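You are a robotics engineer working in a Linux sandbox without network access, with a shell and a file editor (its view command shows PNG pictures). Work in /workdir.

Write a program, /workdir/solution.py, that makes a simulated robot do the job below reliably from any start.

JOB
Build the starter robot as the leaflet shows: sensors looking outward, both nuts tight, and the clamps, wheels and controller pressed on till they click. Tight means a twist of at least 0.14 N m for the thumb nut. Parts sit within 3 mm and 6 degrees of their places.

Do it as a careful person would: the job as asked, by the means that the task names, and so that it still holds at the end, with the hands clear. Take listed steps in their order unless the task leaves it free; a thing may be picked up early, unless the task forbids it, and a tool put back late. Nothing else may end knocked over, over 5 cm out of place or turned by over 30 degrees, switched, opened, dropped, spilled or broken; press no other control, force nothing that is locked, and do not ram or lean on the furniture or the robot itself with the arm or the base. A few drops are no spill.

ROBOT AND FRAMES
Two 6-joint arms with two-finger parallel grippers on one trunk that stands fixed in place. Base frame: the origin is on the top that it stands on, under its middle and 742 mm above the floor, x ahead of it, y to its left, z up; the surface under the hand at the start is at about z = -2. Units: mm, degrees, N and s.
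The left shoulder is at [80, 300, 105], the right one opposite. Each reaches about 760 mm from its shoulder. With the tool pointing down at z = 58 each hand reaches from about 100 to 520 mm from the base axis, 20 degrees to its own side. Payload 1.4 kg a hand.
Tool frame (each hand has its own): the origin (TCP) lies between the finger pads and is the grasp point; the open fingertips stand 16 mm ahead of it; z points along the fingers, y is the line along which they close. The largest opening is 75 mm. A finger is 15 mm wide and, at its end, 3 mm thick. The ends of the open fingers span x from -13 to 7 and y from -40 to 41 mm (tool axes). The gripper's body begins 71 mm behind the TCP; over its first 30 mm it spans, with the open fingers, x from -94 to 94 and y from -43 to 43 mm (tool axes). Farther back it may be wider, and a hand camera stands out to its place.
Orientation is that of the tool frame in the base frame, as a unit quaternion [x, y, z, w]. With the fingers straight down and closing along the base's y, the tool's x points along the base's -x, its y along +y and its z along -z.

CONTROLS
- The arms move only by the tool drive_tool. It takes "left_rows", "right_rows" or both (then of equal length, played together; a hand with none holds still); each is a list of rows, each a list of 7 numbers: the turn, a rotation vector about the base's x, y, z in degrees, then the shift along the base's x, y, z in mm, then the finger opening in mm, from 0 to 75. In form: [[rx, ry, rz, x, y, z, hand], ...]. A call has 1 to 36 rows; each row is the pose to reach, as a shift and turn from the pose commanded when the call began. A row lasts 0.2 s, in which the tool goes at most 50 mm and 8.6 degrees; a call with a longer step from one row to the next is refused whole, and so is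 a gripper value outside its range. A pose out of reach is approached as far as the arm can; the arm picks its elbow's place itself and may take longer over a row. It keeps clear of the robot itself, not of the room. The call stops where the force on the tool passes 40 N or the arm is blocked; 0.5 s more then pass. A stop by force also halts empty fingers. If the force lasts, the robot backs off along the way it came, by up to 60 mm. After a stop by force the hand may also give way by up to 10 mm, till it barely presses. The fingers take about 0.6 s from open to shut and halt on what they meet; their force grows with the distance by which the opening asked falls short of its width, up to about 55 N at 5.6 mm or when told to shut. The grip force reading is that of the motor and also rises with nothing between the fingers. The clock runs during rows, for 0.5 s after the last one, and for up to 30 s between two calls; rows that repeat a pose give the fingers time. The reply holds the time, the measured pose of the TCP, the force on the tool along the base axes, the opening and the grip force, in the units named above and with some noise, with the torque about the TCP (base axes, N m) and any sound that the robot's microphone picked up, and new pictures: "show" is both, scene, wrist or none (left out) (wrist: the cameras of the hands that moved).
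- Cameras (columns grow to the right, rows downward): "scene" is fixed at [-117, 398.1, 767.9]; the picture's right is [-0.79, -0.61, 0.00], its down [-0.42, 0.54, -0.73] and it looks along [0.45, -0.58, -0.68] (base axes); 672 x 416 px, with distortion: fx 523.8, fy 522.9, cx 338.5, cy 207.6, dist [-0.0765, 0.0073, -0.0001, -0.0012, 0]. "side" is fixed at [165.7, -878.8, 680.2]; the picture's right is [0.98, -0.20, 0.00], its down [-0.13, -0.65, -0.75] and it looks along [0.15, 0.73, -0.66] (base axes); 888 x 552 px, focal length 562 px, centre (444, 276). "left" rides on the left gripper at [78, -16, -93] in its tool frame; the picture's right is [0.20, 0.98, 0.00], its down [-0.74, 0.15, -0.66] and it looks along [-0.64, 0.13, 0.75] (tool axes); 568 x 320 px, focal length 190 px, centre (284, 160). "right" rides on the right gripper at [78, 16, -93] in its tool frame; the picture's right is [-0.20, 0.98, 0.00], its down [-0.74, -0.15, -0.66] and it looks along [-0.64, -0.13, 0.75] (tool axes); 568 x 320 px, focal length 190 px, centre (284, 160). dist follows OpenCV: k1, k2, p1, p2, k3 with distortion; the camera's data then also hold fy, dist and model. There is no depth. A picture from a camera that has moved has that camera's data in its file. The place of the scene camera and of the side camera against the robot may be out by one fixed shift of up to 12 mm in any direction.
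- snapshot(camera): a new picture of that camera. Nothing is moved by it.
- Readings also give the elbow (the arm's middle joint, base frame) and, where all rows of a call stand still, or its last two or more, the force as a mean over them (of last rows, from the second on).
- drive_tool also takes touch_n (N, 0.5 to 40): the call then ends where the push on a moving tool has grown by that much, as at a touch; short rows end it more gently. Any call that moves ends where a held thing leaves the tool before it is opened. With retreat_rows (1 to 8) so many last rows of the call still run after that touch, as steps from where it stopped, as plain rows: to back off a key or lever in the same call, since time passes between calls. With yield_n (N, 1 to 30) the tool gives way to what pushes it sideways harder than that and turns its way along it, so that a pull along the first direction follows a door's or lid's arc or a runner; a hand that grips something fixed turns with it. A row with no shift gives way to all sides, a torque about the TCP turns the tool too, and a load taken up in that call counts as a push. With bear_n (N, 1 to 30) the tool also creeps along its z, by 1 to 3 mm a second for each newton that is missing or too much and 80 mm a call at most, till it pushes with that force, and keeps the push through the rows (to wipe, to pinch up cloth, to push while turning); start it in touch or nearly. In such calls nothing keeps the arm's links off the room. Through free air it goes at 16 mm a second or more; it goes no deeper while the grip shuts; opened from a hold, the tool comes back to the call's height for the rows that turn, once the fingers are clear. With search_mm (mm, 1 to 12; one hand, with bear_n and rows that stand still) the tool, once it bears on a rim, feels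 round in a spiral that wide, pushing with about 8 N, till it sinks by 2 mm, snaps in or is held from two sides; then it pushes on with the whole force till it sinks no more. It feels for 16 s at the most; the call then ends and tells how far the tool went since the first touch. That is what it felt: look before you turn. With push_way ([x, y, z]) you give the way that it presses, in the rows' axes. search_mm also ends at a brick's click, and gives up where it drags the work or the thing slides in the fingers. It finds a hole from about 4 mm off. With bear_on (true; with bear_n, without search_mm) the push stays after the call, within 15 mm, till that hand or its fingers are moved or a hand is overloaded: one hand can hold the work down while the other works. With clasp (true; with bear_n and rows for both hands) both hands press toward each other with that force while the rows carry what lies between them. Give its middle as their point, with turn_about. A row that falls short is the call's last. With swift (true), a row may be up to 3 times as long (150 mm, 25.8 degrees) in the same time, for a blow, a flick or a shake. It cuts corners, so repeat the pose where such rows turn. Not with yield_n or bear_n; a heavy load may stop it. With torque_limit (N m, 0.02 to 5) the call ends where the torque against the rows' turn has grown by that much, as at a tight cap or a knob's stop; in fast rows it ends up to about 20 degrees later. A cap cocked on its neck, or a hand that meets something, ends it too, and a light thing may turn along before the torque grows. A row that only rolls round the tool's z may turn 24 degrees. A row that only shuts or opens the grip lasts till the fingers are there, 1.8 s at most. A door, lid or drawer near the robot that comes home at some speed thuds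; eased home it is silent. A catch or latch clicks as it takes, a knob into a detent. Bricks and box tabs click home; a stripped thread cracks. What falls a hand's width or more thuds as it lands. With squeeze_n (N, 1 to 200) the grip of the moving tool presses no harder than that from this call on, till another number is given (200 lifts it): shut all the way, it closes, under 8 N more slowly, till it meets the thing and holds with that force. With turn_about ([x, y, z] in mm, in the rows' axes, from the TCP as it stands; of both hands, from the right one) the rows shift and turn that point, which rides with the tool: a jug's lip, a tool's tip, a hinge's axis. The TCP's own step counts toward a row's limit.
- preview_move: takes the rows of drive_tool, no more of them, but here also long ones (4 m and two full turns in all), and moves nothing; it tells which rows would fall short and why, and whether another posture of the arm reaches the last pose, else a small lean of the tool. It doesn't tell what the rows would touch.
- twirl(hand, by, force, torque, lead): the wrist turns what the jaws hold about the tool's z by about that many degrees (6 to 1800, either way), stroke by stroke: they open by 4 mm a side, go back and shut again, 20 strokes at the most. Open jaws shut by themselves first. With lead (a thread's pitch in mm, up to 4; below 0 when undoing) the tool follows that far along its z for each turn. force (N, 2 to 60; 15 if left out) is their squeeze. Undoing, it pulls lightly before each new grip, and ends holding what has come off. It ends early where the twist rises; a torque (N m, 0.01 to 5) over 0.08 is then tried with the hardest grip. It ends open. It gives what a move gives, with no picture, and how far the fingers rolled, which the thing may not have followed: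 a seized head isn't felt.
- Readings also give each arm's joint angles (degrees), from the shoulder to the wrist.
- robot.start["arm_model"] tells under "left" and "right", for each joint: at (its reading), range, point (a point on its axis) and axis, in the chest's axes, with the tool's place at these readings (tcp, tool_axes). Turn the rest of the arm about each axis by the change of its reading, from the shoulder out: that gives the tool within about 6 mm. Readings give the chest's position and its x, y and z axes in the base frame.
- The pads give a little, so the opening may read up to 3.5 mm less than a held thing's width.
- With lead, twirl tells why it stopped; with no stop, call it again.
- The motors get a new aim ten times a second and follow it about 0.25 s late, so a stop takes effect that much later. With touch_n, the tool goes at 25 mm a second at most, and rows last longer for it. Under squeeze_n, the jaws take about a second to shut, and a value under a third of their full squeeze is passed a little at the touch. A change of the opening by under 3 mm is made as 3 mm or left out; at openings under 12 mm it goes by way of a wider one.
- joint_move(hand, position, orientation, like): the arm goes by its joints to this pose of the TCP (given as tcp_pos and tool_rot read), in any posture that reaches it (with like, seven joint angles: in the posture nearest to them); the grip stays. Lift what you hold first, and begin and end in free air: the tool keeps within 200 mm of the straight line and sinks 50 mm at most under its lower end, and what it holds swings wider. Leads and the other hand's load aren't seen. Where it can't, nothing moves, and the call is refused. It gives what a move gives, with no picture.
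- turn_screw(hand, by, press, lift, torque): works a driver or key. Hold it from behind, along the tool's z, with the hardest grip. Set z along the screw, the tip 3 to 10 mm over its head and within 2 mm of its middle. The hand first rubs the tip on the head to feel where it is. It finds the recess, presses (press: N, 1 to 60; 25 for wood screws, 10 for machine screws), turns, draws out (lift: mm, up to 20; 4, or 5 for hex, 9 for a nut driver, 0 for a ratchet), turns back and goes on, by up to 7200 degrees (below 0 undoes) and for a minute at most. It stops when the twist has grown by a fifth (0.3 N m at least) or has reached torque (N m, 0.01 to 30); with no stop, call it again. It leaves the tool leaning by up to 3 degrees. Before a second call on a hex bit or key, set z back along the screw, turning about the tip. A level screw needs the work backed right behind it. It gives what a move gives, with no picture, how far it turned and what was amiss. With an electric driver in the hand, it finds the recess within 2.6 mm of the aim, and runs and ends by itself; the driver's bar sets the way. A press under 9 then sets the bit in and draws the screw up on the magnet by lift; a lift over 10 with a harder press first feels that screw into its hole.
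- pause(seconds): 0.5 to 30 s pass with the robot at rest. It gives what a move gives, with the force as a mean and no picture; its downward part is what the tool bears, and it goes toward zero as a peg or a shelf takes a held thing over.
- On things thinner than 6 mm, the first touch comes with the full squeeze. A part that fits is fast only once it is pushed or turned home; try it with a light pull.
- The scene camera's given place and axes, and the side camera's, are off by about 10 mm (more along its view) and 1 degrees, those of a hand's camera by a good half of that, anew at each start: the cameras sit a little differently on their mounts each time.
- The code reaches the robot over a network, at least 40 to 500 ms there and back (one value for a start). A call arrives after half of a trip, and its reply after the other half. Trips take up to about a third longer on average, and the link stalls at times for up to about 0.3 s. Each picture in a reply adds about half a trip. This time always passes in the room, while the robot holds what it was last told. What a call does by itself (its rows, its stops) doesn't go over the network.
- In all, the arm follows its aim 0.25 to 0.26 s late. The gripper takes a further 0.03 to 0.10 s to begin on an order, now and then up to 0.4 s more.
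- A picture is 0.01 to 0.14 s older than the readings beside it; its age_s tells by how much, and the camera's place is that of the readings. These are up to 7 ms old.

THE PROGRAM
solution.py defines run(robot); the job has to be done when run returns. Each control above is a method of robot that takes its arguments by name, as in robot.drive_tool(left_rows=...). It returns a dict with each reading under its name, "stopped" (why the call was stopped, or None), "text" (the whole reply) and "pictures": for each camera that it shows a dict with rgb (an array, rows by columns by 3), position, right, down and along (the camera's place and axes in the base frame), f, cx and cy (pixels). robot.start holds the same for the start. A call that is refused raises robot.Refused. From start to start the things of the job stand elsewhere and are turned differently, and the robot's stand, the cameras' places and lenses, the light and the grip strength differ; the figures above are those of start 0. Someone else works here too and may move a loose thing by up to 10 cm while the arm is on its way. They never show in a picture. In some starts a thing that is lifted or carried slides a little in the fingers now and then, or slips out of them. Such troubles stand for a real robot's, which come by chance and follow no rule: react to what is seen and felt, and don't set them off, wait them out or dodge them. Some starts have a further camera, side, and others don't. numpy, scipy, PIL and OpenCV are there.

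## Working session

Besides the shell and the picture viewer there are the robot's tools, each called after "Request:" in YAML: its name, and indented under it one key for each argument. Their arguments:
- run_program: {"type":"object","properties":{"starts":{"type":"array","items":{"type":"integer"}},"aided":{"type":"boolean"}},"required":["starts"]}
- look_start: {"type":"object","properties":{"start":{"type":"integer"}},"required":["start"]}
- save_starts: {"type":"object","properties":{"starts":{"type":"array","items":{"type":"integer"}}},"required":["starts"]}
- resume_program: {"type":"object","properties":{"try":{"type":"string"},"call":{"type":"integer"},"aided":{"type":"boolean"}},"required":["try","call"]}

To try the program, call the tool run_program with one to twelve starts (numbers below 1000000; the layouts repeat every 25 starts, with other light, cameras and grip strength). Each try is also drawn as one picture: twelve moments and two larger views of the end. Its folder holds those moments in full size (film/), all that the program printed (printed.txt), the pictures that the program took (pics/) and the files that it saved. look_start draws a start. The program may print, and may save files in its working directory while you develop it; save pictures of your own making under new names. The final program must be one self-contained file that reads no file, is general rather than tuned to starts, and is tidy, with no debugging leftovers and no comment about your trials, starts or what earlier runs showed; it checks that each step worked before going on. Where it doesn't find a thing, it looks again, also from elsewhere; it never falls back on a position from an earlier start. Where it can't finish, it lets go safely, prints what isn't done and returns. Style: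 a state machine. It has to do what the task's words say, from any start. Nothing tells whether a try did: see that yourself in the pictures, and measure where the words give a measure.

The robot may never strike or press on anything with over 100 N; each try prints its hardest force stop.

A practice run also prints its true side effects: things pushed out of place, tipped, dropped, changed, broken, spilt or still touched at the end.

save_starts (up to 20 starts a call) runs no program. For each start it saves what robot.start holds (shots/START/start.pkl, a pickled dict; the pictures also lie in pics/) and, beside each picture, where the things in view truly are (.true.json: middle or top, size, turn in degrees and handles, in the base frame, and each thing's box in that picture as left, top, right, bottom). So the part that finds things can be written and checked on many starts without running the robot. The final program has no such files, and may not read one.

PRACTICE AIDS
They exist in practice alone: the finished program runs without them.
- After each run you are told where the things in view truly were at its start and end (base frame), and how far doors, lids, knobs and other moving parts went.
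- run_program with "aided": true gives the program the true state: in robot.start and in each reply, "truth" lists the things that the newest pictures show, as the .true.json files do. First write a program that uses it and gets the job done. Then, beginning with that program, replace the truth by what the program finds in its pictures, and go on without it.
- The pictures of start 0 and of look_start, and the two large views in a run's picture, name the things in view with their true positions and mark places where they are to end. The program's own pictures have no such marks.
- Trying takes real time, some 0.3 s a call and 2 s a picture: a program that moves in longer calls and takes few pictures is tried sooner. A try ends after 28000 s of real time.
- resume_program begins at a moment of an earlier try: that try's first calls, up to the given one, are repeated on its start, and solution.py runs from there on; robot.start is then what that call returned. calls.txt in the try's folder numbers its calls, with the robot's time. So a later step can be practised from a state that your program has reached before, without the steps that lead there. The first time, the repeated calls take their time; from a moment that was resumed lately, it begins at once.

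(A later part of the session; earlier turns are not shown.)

Request:
run_program:
  starts: [0,2,6,8,12,15,1,5,10,16,20,22]
  aided: true

```text
start 0: the program ran to its end; ended at 714 s after 363 calls; force stops 0; side effects: none; picture: runs/040_start0/film.png
truly, at the start (base frame, mm): robot chassis middle [287.0, -230.0, 23.0], turned -11.0 degrees; square motor middle [230.0, -117.0, 6.0], turned 81.0 degrees; square motor middle [390.0, -251.0, 6.0], turned 130.0 degrees; spacer middle [449.0, -366.0, 10.0], turned -177.0 degrees; spacer middle [372.0, -108.0, 10.0], turned 66.0 degrees; spacer middle [478.0, -399.0, 10.0], turned -19.0 degrees; spacer middle [212.0, -340.0, 10.0], turned -122.0 degrees; deck board middle [394.0, 23.0, 15.0], turned -83.0 degrees; yellow battery middle [284.0, 63.0, 6.0], turned -71.0 degrees; wall sensor middle [439.0, -129.0, 12.0], turned 120.0 degrees; wall sensor middle [439.0, -333.0, 12.0], turned -169.0 degrees; wall sensor middle [533.0, -442.0, 12.0], turned 174.0 degrees; motor clamp middle [414.0, 132.0, 5.0], turned 76.0 degrees; drive wheel middle [144.0, -90.0, 22.0], turned -120.0 degrees; thumb nut middle [339.0, -567.0, 6.0], turned -89.0 degrees; motor clamp middle [298.0, -332.0, 5.0], turned 75.0 degrees
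truly, at the end (base frame, mm): robot chassis middle [296.0, -241.0, 23.0], turned -8.0 degrees; square motor middle [269.0, -210.0, 18.0], turned -153.0 degrees; square motor middle [331.0, -219.0, 18.0], turned 15.0 degrees; spacer middle [449.0, -366.0, 10.0], turned -177.0 degrees; spacer middle [372.0, -108.0, 10.0], turned 66.0 degrees; spacer middle [478.0, -399.0, 10.0], turned -19.0 degrees; spacer middle [212.0, -340.0, 10.0], turned -122.0 degrees; deck board middle [394.0, 23.0, 15.0], turned -83.0 degrees; yellow battery middle [294.0, -258.0, 19.0], turned 172.0 degrees; wall sensor middle [323.0, -290.0, 24.0], turned 36.0 degrees; wall sensor middle [288.0, -295.0, 24.0], turned -9.0 degrees; wall sensor middle [533.0, -442.0, 12.0], turned 174.0 degrees; motor clamp middle [324.0, -218.0, 20.0], turned -9.0 degrees; drive wheel middle [246.0, -207.0, 18.0], turned 83.0 degrees; thumb nut middle [339.0, -567.0, 6.0], turned -89.0 degrees; motor clamp middle [276.0, -211.0, 20.0], turned -8.0 degrees
Stopped because no sensor can be brought to its place. Not done: sensor, spacer, spacer, spacer, spacer, deck, nut, nut, controller.
home 9 of 18 calls 363

start 2: the program ran to its end; ended at 589 s after 193 calls; force stops 0; side effects: none; picture: runs/040_start2/film.png
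truly, at the start (base frame, mm): robot chassis middle [354.0, -81.0, 24.0], turned 135.0 degrees; square motor middle [258.0, -219.0, 7.0], turned 105.0 degrees; square motor middle [446.0, -200.0, 7.0], turned 157.0 degrees; spacer middle [222.0, -251.0, 11.0], turned 82.0 degrees; spacer middle [513.0, -393.0, 11.0], turned -136.0 degrees; spacer middle [76.0, -41.0, 11.0], turned -97.0 degrees; spacer middle [511.0, -122.0, 11.0], turned -2.0 degrees; deck board middle [270.0, 82.0, 16.0], turned -68.0 degrees; yellow battery middle [259.0, 247.0, 6.0], turned 43.0 degrees; wall sensor middle [285.0, -291.0, 13.0], turned -39.0 degrees; wall sensor middle [306.0, -156.0, 13.0], turned -25.0 degrees; wall sensor middle [440.0, -419.0, 13.0], turned 127.0 degrees; motor clamp middle [223.0, -76.0, 6.0], turned -34.0 degrees; drive wheel middle [157.0, -105.0, 23.0], turned -41.0 degrees; thumb nut middle [398.0, -381.0, 6.0], turned 60.0 degrees; motor clamp middle [534.0, -352.0, 6.0], turned 93.0 degrees
truly, at the end (base frame, mm): robot chassis middle [261.0, -77.0, 27.0], turned 144.0 degrees; square motor middle [218.0, -80.0, 29.0], turned 135.0 degrees; square motor middle [270.0, -117.0, 21.0], turned 151.0 degrees; spacer middle [222.0, -251.0, 11.0], turned 82.0 degrees; spacer middle [518.0, -409.0, 5.0], turned -179.0 degrees; spacer middle [76.0, -41.0, 11.0], turned -97.0 degrees; spacer middle [511.0, -122.0, 11.0], turned -2.0 degrees; deck board middle [229.0, 10.0, 16.0], turned -86.0 degrees; yellow battery middle [259.0, 247.0, 6.0], turned 43.0 degrees; wall sensor middle [285.0, -291.0, 13.0], turned -39.0 degrees; wall sensor middle [209.0, -140.0, 4.0], turned 43.0 degrees; motor clamp middle [223.0, -76.0, 6.0], turned -26.0 degrees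; drive wheel middle [157.0, -105.0, 23.0], turned -41.0 degrees; thumb nut middle [398.0, -381.0, 6.0], turned 60.0 degrees; motor clamp middle [427.0, -221.0, 9.0], turned -89.0 degrees; drive wheel middle [466.0, -394.0, 5.0], turned -160.0 degrees
Stopped because the chassis is not where it was. Not done: clamp, clamp, wheel, wheel, battery, sensor, sensor, sensor, spacer, spacer, spacer, spacer, deck, nut, nut, controller.
home 2 of 18 calls 193

start 6: the program ran to its end; ended at 659 s after 223 calls; force stops 0; side effects: sr motor is still touched; sr chassis is still touched; picture: runs/040_start6/film.png
truly, at the start (base frame, mm): robot chassis middle [356.0, -81.0, 23.0], turned -176.0 degrees; square motor middle [185.0, 126.0, 7.0], turned 89.0 degrees; square motor middle [247.0, -67.0, 7.0], turned 85.0 degrees; spacer middle [246.0, 118.0, 11.0], turned 92.0 degrees; spacer middle [199.0, 45.0, 11.0], turned 84.0 degrees; spacer middle [174.0, -144.0, 11.0], turned -146.0 degrees; spacer middle [288.0, -196.0, 11.0], turned -117.0 degrees; deck board middle [380.0, 259.0, 16.0], turned -69.0 degrees; yellow battery middle [389.0, 391.0, 6.0], turned 124.0 degrees; wall sensor middle [284.0, -347.0, 13.0], turned -100.0 degrees; wall sensor middle [457.0, -126.0, 13.0], turned -122.0 degrees; wall sensor middle [438.0, -255.0, 13.0], turned -1.0 degrees; motor clamp middle [231.0, 165.0, 6.0], turned 33.0 degrees; drive wheel middle [144.0, 217.0, 22.0], turned -123.0 degrees; thumb nut middle [301.0, 73.0, 6.0], turned 111.0 degrees; motor clamp middle [421.0, 17.0, 6.0], turned 18.0 degrees
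truly, at the end (base frame, mm): robot chassis middle [413.0, 545.0, 89.0], turned 160.0 degrees; square motor middle [432.0, 509.0, 79.0], turned -17.0 degrees; square motor middle [377.0, 529.0, 100.0], turned 177.0 degrees; spacer middle [246.0, 118.0, 11.0], turned 92.0 degrees; spacer middle [199.0, 45.0, 11.0], turned 84.0 degrees; spacer middle [174.0, -144.0, 11.0], turned -146.0 degrees; spacer middle [288.0, -196.0, 11.0], turned -117.0 degrees; deck board middle [380.0, 259.0, 16.0], turned -69.0 degrees; yellow battery middle [389.0, 391.0, 6.0], turned 124.0 degrees; wall sensor middle [284.0, -347.0, 13.0], turned -100.0 degrees; wall sensor middle [457.0, -126.0, 13.0], turned -122.0 degrees; wall sensor middle [438.0, -255.0, 13.0], turned -1.0 degrees; motor clamp middle [231.0, 165.0, 6.0], turned 33.0 degrees; drive wheel middle [144.0, 217.0, 22.0], turned -123.0 degrees; thumb nut middle [301.0, 73.0, 6.0], turned 111.0 degrees; motor clamp middle [421.0, 17.0, 6.0], turned 18.0 degrees
Stopped because the chassis was not found. Not done: motor, clamp, clamp, wheel, wheel, battery, sensor, sensor, sensor, spacer, spacer, spacer, spacer, deck, nut, nut, controller.
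home 1 of 18 calls 223

start 8: the program ran to its end; ended at 1623 s after 723 calls; force stops 0; side effects: none; picture: runs/040_start8/film.png
truly, at the start (base frame, mm): robot chassis middle [294.0, 136.0, 20.0], turned -70.0 degrees; square motor middle [323.0, 251.0, 3.0], turned 122.0 degrees; square motor middle [327.0, 24.0, 3.0], turned 90.0 degrees; spacer middle [433.0, 205.0, 7.0], turned 178.0 degrees; spacer middle [292.0, 44.0, 7.0], turned -46.0 degrees; spacer middle [112.0, 150.0, 7.0], turned 34.0 degrees; spacer middle [231.0, -297.0, 7.0], turned -31.0 degrees; deck board middle [403.0, 392.0, 12.0], turned -81.0 degrees; yellow battery middle [243.0, 293.0, 3.0], turned 134.0 degrees; wall sensor middle [140.0, -64.0, 9.0], turned -148.0 degrees; wall sensor middle [185.0, 40.0, 9.0], turned -169.0 degrees; wall sensor middle [354.0, -236.0, 9.0], turned 10.0 degrees; motor clamp middle [374.0, 497.0, 2.0], turned -141.0 degrees; drive wheel middle [313.0, 367.0, 19.0], turned -89.0 degrees; thumb nut middle [356.0, -43.0, 3.0], turned 20.0 degrees; motor clamp middle [387.0, 238.0, 2.0], turned -178.0 degrees
truly, at the end (base frame, mm): robot chassis middle [235.0, -27.0, 20.0], turned 5.0 degrees; square motor middle [201.0, -3.0, 15.0], turned 74.0 degrees; square motor middle [264.0, 3.0, 15.0], turned 87.0 degrees; spacer middle [433.0, 205.0, 7.0], turned 178.0 degrees; spacer middle [296.0, -108.0, 7.0], turned -77.0 degrees; spacer middle [112.0, 150.0, 7.0], turned 34.0 degrees; spacer middle [231.0, -297.0, 7.0], turned -31.0 degrees; deck board middle [403.0, 392.0, 12.0], turned -81.0 degrees; yellow battery middle [243.0, 293.0, 3.0], turned 134.0 degrees; wall sensor middle [140.0, -64.0, 9.0], turned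 -148.0 degrees; wall sensor middle [185.0, 40.0, 9.0], turned -169.0 degrees; wall sensor middle [354.0, -236.0, 9.0], turned 10.0 degrees; motor clamp middle [256.0, 2.0, 17.0], turned -177.0 degrees; drive wheel middle [286.0, 4.0, 15.0], turned -86.0 degrees; thumb nut middle [353.0, -129.0, 3.0], turned 38.0 degrees; motor clamp middle [208.0, -2.0, 17.0], turned 5.0 degrees
Stopped because no wheel was found. Not done: wheel, battery, sensor, sensor, sensor, spacer, spacer, spacer, spacer, deck, nut, nut, controller.
home 5 of 18 calls 723

start 12: the program ran to its end; ended at 2686 s after 1172 calls; force stops 0; side effects: none; picture: runs/040_start12/film.png
truly, at the start (base frame, mm): robot chassis middle [318.0, 98.0, 17.0], turned 170.0 degrees; square motor middle [103.0, 185.0, 0.0], turned 75.0 degrees; square motor middle [87.0, 64.0, 0.0], turned 135.0 degrees; spacer middle [234.0, 1.0, 4.0], turned 143.0 degrees; spacer middle [277.0, 204.0, 4.0], turned 19.0 degrees; spacer middle [158.0, 46.0, 4.0], turned -34.0 degrees; spacer middle [343.0, -85.0, 4.0], turned -18.0 degrees; deck board middle [305.0, 367.0, 9.0], turned -79.0 degrees; yellow battery middle [221.0, 432.0, 0.0], turned 43.0 degrees; wall sensor middle [224.0, 82.0, 6.0], turned -173.0 degrees; wall sensor middle [266.0, -273.0, 6.0], turned 101.0 degrees; wall sensor middle [239.0, -165.0, 6.0], turned 157.0 degrees; motor clamp middle [181.0, 152.0, -1.0], turned -155.0 degrees; drive wheel middle [213.0, 280.0, 16.0], turned -111.0 degrees; thumb nut middle [434.0, -273.0, 0.0], turned -7.0 degrees; motor clamp middle [127.0, -141.0, -1.0], turned 150.0 degrees
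truly, at the end (base frame, mm): robot chassis middle [356.0, 30.0, 17.0], turned 164.0 degrees; square motor middle [318.0, 12.0, 12.0], turned 168.0 degrees; square motor middle [378.0, -6.0, 12.0], turned 34.0 degrees; spacer middle [329.0, 31.0, 16.0], turned -157.0 degrees; spacer middle [310.0, -8.0, 16.0], turned -6.0 degrees; spacer middle [374.0, -27.0, 16.0], turned -44.0 degrees; spacer middle [379.0, 16.0, 16.0], turned 78.0 degrees; deck board middle [348.0, 4.0, 33.0], turned 164.0 degrees; yellow battery middle [360.0, 46.0, 12.0], turned -16.0 degrees; wall sensor middle [336.0, 81.0, 18.0], turned -153.0 degrees; wall sensor middle [400.0, 62.0, 18.0], turned 118.0 degrees; wall sensor middle [371.0, 82.0, 18.0], turned 163.0 degrees; motor clamp middle [371.0, -4.0, 14.0], turned 164.0 degrees; drive wheel middle [400.0, -12.0, 12.0], turned 73.0 degrees; thumb nut middle [374.0, -26.0, 38.0], turned -144.0 degrees; motor clamp middle [325.0, 10.0, 14.0], turned -17.0 degrees
Stopped because no controller can be brought to its place. Not done: controller.
home 17 of 18 calls 1172

start 15: the program ran to its end; ended at 634 s after 232 calls; force stops 0; side effects: none; picture: runs/040_start15/film.png
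truly, at the start (base frame, mm): robot chassis middle [338.0, 32.0, 16.0], turned -118.0 degrees; square motor middle [244.0, -110.0, 0.0], turned 155.0 degrees; square motor middle [391.0, -95.0, 0.0], turned 109.0 degrees; spacer middle [318.0, 195.0, 4.0], turned 124.0 degrees; spacer middle [251.0, -271.0, 4.0], turned -79.0 degrees; spacer middle [198.0, 44.0, 4.0], turned -119.0 degrees; spacer middle [233.0, -26.0, 4.0], turned -1.0 degrees; deck board middle [209.0, 140.0, 9.0], turned -37.0 degrees; yellow battery middle [146.0, -29.0, -1.0], turned 95.0 degrees; wall sensor middle [528.0, -94.0, 6.0], turned -171.0 degrees; wall sensor middle [267.0, -229.0, 6.0], turned -161.0 degrees; wall sensor middle [639.0, -196.0, 6.0], turned 27.0 degrees; motor clamp middle [269.0, 175.0, -1.0], turned -36.0 degrees; drive wheel middle [177.0, -86.0, 15.0], turned -50.0 degrees; thumb nut middle [422.0, -41.0, -1.0], turned 78.0 degrees; motor clamp middle [172.0, -158.0, -1.0], turned -128.0 degrees
truly, at the end (base frame, mm): robot chassis middle [339.0, 33.0, 16.0], turned -117.0 degrees; square motor middle [378.0, 49.0, 12.0], turned 155.0 degrees; square motor middle [349.0, -7.0, 12.0], turned 66.0 degrees; spacer middle [318.0, 195.0, 4.0], turned 124.0 degrees; spacer middle [251.0, -271.0, 4.0], turned -79.0 degrees; spacer middle [198.0, 44.0, 4.0], turned -119.0 degrees; spacer middle [233.0, -26.0, 4.0], turned -1.0 degrees; deck board middle [209.0, 140.0, 9.0], turned -37.0 degrees; yellow battery middle [146.0, -29.0, -1.0], turned 95.0 degrees; wall sensor middle [528.0, -94.0, 6.0], turned -171.0 degrees; wall sensor middle [267.0, -229.0, 6.0], turned -161.0 degrees; wall sensor middle [639.0, -196.0, 6.0], turned 27.0 degrees; motor clamp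 middle [269.0, 175.0, -1.0], turned -36.0 degrees; drive wheel middle [177.0, -86.0, 15.0], turned -50.0 degrees; thumb nut middle [422.0, -41.0, -1.0], turned 78.0 degrees; motor clamp middle [353.0, 0.0, 15.0], turned -118.0 degrees
Stopped because the clamp is not fast. Not done: clamp, clamp, wheel, wheel, battery, sensor, sensor, sensor, spacer, spacer, spacer, spacer, deck, nut, nut, controller.
home 2 of 18 calls 232

start 1: the program ran to its end; ended at 1604 s after 660 calls; force stops 0; side effects: none; picture: runs/040_start1/film.png
truly, at the start (base frame, mm): robot chassis middle [362.0, -198.0, 16.0], turned 55.0 degrees; square motor middle [255.0, -91.0, -1.0], turned 155.0 degrees; square motor middle [436.0, -287.0, -1.0], turned 127.0 degrees; spacer middle [257.0, -266.0, 3.0], turned 68.0 degrees; spacer middle [619.0, -419.0, 3.0], turned -83.0 degrees; spacer middle [203.0, -226.0, 3.0], turned 150.0 degrees; spacer middle [506.0, -339.0, 3.0], turned 157.0 degrees; deck board middle [325.0, -8.0, 8.0], turned -74.0 degrees; yellow battery middle [105.0, -87.0, -1.0], turned -60.0 degrees; wall sensor middle [508.0, -398.0, 5.0], turned 38.0 degrees; wall sensor middle [279.0, -402.0, 5.0], turned -67.0 degrees; wall sensor middle [459.0, -232.0, 5.0], turned -59.0 degrees; motor clamp middle [173.0, 59.0, -2.0], turned 70.0 degrees; drive wheel middle [200.0, 2.0, 15.0], turned -63.0 degrees; thumb nut middle [241.0, -319.0, -1.0], turned -29.0 degrees; motor clamp middle [404.0, -111.0, -2.0], turned -149.0 degrees
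truly, at the end (base frame, mm): robot chassis middle [332.0, -174.0, 16.0], turned 153.0 degrees; square motor middle [255.0, -91.0, -1.0], turned 155.0 degrees; square motor middle [436.0, -287.0, -1.0], turned 127.0 degrees; spacer middle [306.0, -168.0, 15.0], turned -158.0 degrees; spacer middle [340.0, -233.0, 15.0], turned 96.0 degrees; spacer middle [352.0, -192.0, 15.0], turned -120.0 degrees; spacer middle [280.0, -202.0, 15.0], turned 102.0 degrees; deck board middle [319.0, -198.0, 32.0], turned 152.0 degrees; yellow battery middle [341.0, -158.0, 12.0], turned -27.0 degrees; wall sensor middle [508.0, -398.0, 5.0], turned 38.0 degrees; wall sensor middle [279.0, -402.0, 5.0], turned -67.0 degrees; wall sensor middle [459.0, -232.0, 5.0], turned -59.0 degrees; motor clamp middle [173.0, 59.0, -2.0], turned 70.0 degrees; drive wheel middle [200.0, 2.0, 15.0], turned -63.0 degrees; thumb nut middle [280.0, -202.0, 37.0], turned 159.0 degrees; motor clamp middle [404.0, -111.0, -2.0], turned -149.0 degrees
Stopped because the controller is not where it was. Not done: controller.
home 8 of 9 calls 660

start 5: the program ran to its end; ended at 1545 s after 649 calls; force stops 0; side effects: none; picture: runs/040_start5/film.png
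truly, at the start (base frame, mm): robot chassis middle [355.0, -165.0, 15.0], turned -107.0 degrees; square motor middle [184.0, -159.0, -1.0], turned 57.0 degrees; square motor middle [138.0, -239.0, -1.0], turned 85.0 degrees; spacer middle [94.0, 32.0, 3.0], turned 137.0 degrees; spacer middle [349.0, -579.0, 3.0], turned 168.0 degrees; spacer middle [236.0, -145.0, 3.0], turned -7.0 degrees; spacer middle [226.0, -306.0, 3.0], turned 65.0 degrees; deck board middle [324.0, -12.0, 8.0], turned -110.0 degrees; yellow battery middle [156.0, 71.0, -2.0], turned 62.0 degrees; wall sensor middle [142.0, -474.0, 5.0], turned -117.0 degrees; wall sensor middle [388.0, -603.0, 5.0], turned 163.0 degrees; wall sensor middle [220.0, -382.0, 5.0], turned 167.0 degrees; motor clamp middle [153.0, -24.0, -2.0], turned 56.0 degrees; drive wheel middle [122.0, -86.0, 15.0], turned -69.0 degrees; thumb nut middle [265.0, -335.0, -2.0], turned 144.0 degrees; motor clamp middle [235.0, -216.0, -2.0], turned -164.0 degrees
truly, at the end (base frame, mm): robot chassis middle [318.0, -143.0, 15.0], turned 162.0 degrees; square motor middle [184.0, -159.0, -1.0], turned 57.0 degrees; square motor middle [138.0, -239.0, -1.0], turned 85.0 degrees; spacer middle [334.0, -200.0, 15.0], turned -132.0 degrees; spacer middle [341.0, -158.0, 15.0], turned -46.0 degrees; spacer middle [291.0, -141.0, 15.0], turned 168.0 degrees; spacer middle [271.0, -179.0, 15.0], turned -106.0 degrees; deck board middle [309.0, -170.0, 32.0], turned 162.0 degrees; yellow battery middle [323.0, -127.0, 10.0], turned -18.0 degrees; wall sensor middle [142.0, -474.0, 5.0], turned -117.0 degrees; wall sensor middle [388.0, -603.0, 5.0], turned 163.0 degrees; wall sensor middle [220.0, -382.0, 5.0], turned 167.0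 degrees; motor clamp middle [153.0, -24.0, -2.0], turned 56.0 degrees; drive wheel middle [122.0, -86.0, 15.0], turned -69.0 degrees; thumb nut middle [272.0, -179.0, 37.0], turned 78.0 degrees; motor clamp middle [235.0, -216.0, -2.0], turned -164.0 degrees
Stopped because the controller is not where it was. Not done: controller.
home 8 of 9 calls 649

start 10: the program ran to its end; ended at 1735 s after 905 calls; force stops 0; side effects: none; picture: runs/040_start10/film.png
truly, at the start (base frame, mm): robot chassis middle [410.0, -25.0, 16.0], turned 165.0 degrees; square motor middle [217.0, -128.0, -1.0], turned 147.0 degrees; square motor middle [332.0, -262.0, -1.0], turned 143.0 degrees; spacer middle [529.0, -134.0, 3.0], turned 153.0 degrees; spacer middle [636.0, -313.0, 3.0], turned 175.0 degrees; spacer middle [116.0, 157.0, 3.0], turned -103.0 degrees; spacer middle [338.0, -186.0, 3.0], turned -112.0 degrees; deck board middle [259.0, 79.0, 8.0], turned -19.0 degrees; yellow battery middle [228.0, -23.0, -1.0], turned -147.0 degrees; wall sensor middle [323.0, -108.0, 5.0], turned -1.0 degrees; wall sensor middle [436.0, -176.0, 5.0], turned -9.0 degrees; wall sensor middle [480.0, -104.0, 5.0], turned 104.0 degrees; motor clamp middle [402.0, -275.0, -2.0], turned 49.0 degrees; drive wheel middle [175.0, 31.0, 15.0], turned -69.0 degrees; thumb nut middle [263.0, -232.0, -1.0], turned 61.0 degrees; motor clamp middle [297.0, -63.0, -2.0], turned 143.0 degrees
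truly, at the end (base frame, mm): robot chassis middle [396.0, -27.0, 16.0], turned 159.0 degrees; square motor middle [217.0, -128.0, -1.0], turned 147.0 degrees; square motor middle [332.0, -262.0, -1.0], turned 143.0 degrees; spacer middle [418.0, -42.0, 15.0], turned -21.0 degrees; spacer middle [409.0, -84.0, 15.0], turned -39.0 degrees; spacer middle [348.0, -60.0, 15.0], turned 106.0 degrees; spacer middle [370.0, -24.0, 15.0], turned 37.0 degrees; deck board middle [386.0, -52.0, 32.0], turned 159.0 degrees; yellow battery middle [402.0, -10.0, 12.0], turned 159.0 degrees; wall sensor middle [323.0, -108.0, 5.0], turned -1.0 degrees; wall sensor middle [436.0, -176.0, 5.0], turned -9.0 degrees; wall sensor middle [480.0, -104.0, 5.0], turned 104.0 degrees; motor clamp middle [402.0, -275.0, -2.0], turned 49.0 degrees; drive wheel middle [175.0, 31.0, 15.0], turned -69.0 degrees; thumb nut middle [410.0, -84.0, 37.0], turned 32.0 degrees; motor clamp middle [297.0, -63.0, -2.0], turned 143.0 degrees
Stopped because the controller is not where it was. Not done: controller.
home 8 of 9 calls 905

start 16: the program ran to its end; ended at 1582 s after 825 calls; force stops 0; side effects: none; picture: runs/040_start16/film.png
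truly, at the start (base frame, mm): robot chassis middle [336.0, 90.0, 16.0], turned -85.0 degrees; square motor middle [317.0, 220.0, 0.0], turned 95.0 degrees; square motor middle [209.0, -57.0, 0.0], turned 93.0 degrees; spacer middle [247.0, 77.0, 4.0], turned 98.0 degrees; spacer middle [342.0, -99.0, 4.0], turned -141.0 degrees; spacer middle [487.0, 23.0, 4.0], turned -92.0 degrees; spacer middle [262.0, 171.0, 4.0], turned -62.0 degrees; deck board middle [447.0, 355.0, 9.0], turned -111.0 degrees; yellow battery middle [286.0, 298.0, -1.0], turned 62.0 degrees; wall sensor middle [265.0, -219.0, 6.0], turned 90.0 degrees; wall sensor middle [236.0, 42.0, 6.0], turned -77.0 degrees; wall sensor middle [472.0, 79.0, 6.0], turned 82.0 degrees; motor clamp middle [307.0, -13.0, -1.0], turned -169.0 degrees; drive wheel middle [209.0, 258.0, 15.0], turned -74.0 degrees; thumb nut middle [450.0, -184.0, -1.0], turned 165.0 degrees; motor clamp middle [433.0, 68.0, -1.0], turned 165.0 degrees
truly, at the end (base frame, mm): robot chassis middle [322.0, 86.0, 16.0], turned 4.0 degrees; square motor middle [317.0, 220.0, 0.0], turned 95.0 degrees; square motor middle [209.0, -57.0, 0.0], turned 93.0 degrees; spacer middle [348.0, 94.0, 15.0], turned -62.0 degrees; spacer middle [353.0, 137.0, 15.0], turned -25.0 degrees; spacer middle [296.0, 91.0, 15.0], turned 92.0 degrees; deck board middle [321.0, 114.0, 32.0], turned 4.0 degrees; yellow battery middle [323.0, 69.0, 11.0], turned 4.0 degrees; wall sensor middle [265.0, -219.0, 6.0], turned 90.0 degrees; wall sensor middle [236.0, 42.0, 6.0], turned -77.0 degrees; wall sensor middle [472.0, 79.0, 6.0], turned 82.0 degrees; motor clamp middle [307.0, -13.0, -1.0], turned -169.0 degrees; drive wheel middle [209.0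, 258.0, 15.0], turned -74.0 degrees; thumb nut middle [287.0, 133.0, 37.0], turned -23.0 degrees; motor clamp middle [433.0, 68.0, -1.0], turned 165.0 degrees; drive wheel middle [235.0, -134.0, 15.0], turned -108.0 degrees
Stopped because the controller is not where it was. Not done: controller.
home 8 of 9 calls 825

start 20: the program ran to its end; ended at 1124 s after 603 calls; force stops 0; side effects: none; picture: runs/040_start20/film.png
truly, at the start (base frame, mm): robot chassis middle [371.0, 119.0, 18.0], turned -165.0 degrees; square motor middle [345.0, 272.0, 1.0], turned 45.0 degrees; square motor middle [196.0, 148.0, 1.0], turned 64.0 degrees; spacer middle [265.0, 222.0, 5.0], turned 76.0 degrees; spacer middle [269.0, 164.0, 5.0], turned 132.0 degrees; spacer middle [515.0, 346.0, 5.0], turned 145.0 degrees; spacer middle [238.0, -186.0, 5.0], turned -143.0 degrees; deck board middle [510.0, 189.0, 10.0], turned -130.0 degrees; yellow battery middle [630.0, 265.0, 1.0], turned -7.0 degrees; wall sensor middle [141.0, -45.0, 7.0], turned -29.0 degrees; wall sensor middle [176.0, -182.0, 7.0], turned 145.0 degrees; wall sensor middle [267.0, 53.0, 7.0], turned -135.0 degrees; motor clamp middle [501.0, 56.0, 0.0], turned -158.0 degrees; drive wheel middle [451.0, 251.0, 17.0], turned -165.0 degrees; thumb nut middle [410.0, -23.0, 1.0], turned 161.0 degrees; motor clamp middle [330.0, -72.0, 0.0], turned 18.0 degrees
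truly, at the end (base frame, mm): robot chassis middle [457.0, 129.0, 18.0], turned 170.0 degrees; square motor middle [345.0, 272.0, 1.0], turned 45.0 degrees; square motor middle [196.0, 148.0, 1.0], turned 64.0 degrees; spacer middle [265.0, 222.0, 5.0], turned 76.0 degrees; spacer middle [269.0, 164.0, 5.0], turned 132.0 degrees; spacer middle [515.0, 346.0, 5.0], turned 145.0 degrees; spacer middle [238.0, -186.0, 5.0], turned -143.0 degrees; deck board middle [527.0, 203.0, 10.0], turned -135.0 degrees; yellow battery middle [388.0, 402.0, 1.0], turned 52.0 degrees; wall sensor middle [141.0, -45.0, 7.0], turned -29.0 degrees; wall sensor middle [176.0, -182.0, 7.0], turned 145.0 degrees; wall sensor middle [267.0, 53.0, 7.0], turned -135.0 degrees; motor clamp middle [514.0, 54.0, 0.0], turned -178.0 degrees; drive wheel middle [451.0, 251.0, 17.0], turned -165.0 degrees; thumb nut middle [410.0, -23.0, 1.0], turned 161.0 degrees; motor clamp middle [330.0, -72.0, 0.0], turned 18.0 degrees
Stopped because the battery does not go in. Not done: battery, spacer, spacer, spacer, spacer, deck, nut, nut, controller.
home 0 of 9 calls 603

start 22: the program ran to its end; ended at 1983 s after 955 calls; force stops 0; side effects: none; picture: runs/040_start22/film.png
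truly, at the start (base frame, mm): robot chassis middle [255.0, 271.0, 17.0], turned 90.0 degrees; square motor middle [217.0, -48.0, 1.0], turned 121.0 degrees; square motor middle [318.0, -99.0, 1.0], turned 77.0 degrees; spacer middle [248.0, -152.0, 5.0], turned -12.0 degrees; spacer middle [474.0, -219.0, 5.0], turned 20.0 degrees; spacer middle [315.0, 35.0, 5.0], turned 100.0 degrees; spacer middle [337.0, -157.0, 5.0], turned -161.0 degrees; deck board middle [415.0, 228.0, 10.0], turned -100.0 degrees; yellow battery middle [482.0, 50.0, 0.0], turned 45.0 degrees; wall sensor middle [184.0, -216.0, 7.0], turned -52.0 degrees; wall sensor middle [444.0, -101.0, 7.0], turned -142.0 degrees; wall sensor middle [496.0, -177.0, 7.0], turned -34.0 degrees; motor clamp middle [320.0, 179.0, 0.0], turned 79.0 degrees; drive wheel middle [172.0, 126.0, 17.0], turned -109.0 degrees; thumb nut middle [425.0, 6.0, 0.0], turned -64.0 degrees; motor clamp middle [313.0, 108.0, 0.0], turned -30.0 degrees
truly, at the end (base frame, mm): robot chassis middle [217.0, 172.0, 17.0], turned -8.0 degrees; square motor middle [217.0, -48.0, 1.0], turned 121.0 degrees; square motor middle [318.0, -99.0, 1.0], turned 77.0 degrees; spacer middle [191.0, 225.0, 17.0], turned -134.0 degrees; spacer middle [257.0, 216.0, 17.0], turned -76.0 degrees; spacer middle [192.0, 182.0, 17.0], turned -91.0 degrees; spacer middle [244.0, 175.0, 17.0], turned 116.0 degrees; deck board middle [221.0, 199.0, 34.0], turned -8.0 degrees; yellow battery middle [214.0, 155.0, 13.0], turned 172.0 degrees; wall sensor middle [184.0, -216.0, 7.0], turned -52.0 degrees; wall sensor middle [444.0, -101.0, 7.0], turned -142.0 degrees; wall sensor middle [496.0, -177.0, 7.0], turned -34.0 degrees; motor clamp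 middle [320.0, 179.0, 0.0], turned 79.0 degrees; drive wheel middle [157.0, 120.0, 17.0], turned 175.0 degrees; thumb nut middle [192.0, 225.0, 39.0], turned -20.0 degrees; motor clamp middle [313.0, 108.0, 0.0], turned -30.0 degrees
Stopped because no controller can be brought to its place. Not done: controller.
home 8 of 9 calls 955
```

```bash
cd /workdir && ls && wc -l src/*.py dev/*.py && ls runs | tail -30
```

```text
ba.py
d.py
dev
dp.py
ed.py
exp
fing.py
ins.py
late.py
leaf.pkl
leaf50.pkl
lg.py
mk.sh
montage.py
mv.py
off.py
pics
runs
rw.py
shots
shp.py
solution.py
src
st.py
start0
t_a.py
t_arm.py
t_asm.py
t_c1.py
t_chas.py
t_dbg.py
t_det.py
t_det2.py
t_det3.py
t_ekf.py
t_ekf2.py
t_ekf3.py
t_fing.py
t_geo.py
t_k.py
t_l2.py
t_l3.py
t_leaf.py
t_map.py
t_nut.py
t_p.py
t_plan.py
t_slide.py
t_sv.py
t_sv2.py
t_v.py
t_v2.py
tf.py
tl.py
tr.py
tt.py
v.py
   161 src/a_geometry.py
   125 src/b_solids.py
    71 src/c_shapes.py
   186 src/d_picture.py
    83 src/e_world.py
   156 src/f_kit.py
   133 src/g_arms.py
   198 src/h_room.py
    91 src/i_eyes.py
    44 src/ia_leaflet.py
   133 src/ia_spotting.py
   230 src/ib_survey.py
   247 src/j_plans.py
   243 src/k_skills.py
   127 src/l_fastening.py
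   156 src/m_builder.py
    83 dev/aid.py
    26 dev/rec.py
  2493 total
029_start6
030_start11
031_start11
032_start11
033_start11
034_start11
035_start11
036_start6
037_start6
038_start11
039_start0
039_start12
039_start15
039_start19
039_start2
039_start3
039_start6
039_start8
040_start0
040_start1
040_start10
040_start12
040_start15
040_start16
040_start2
040_start20
040_start22
040_start5
040_start6
040_start8
```

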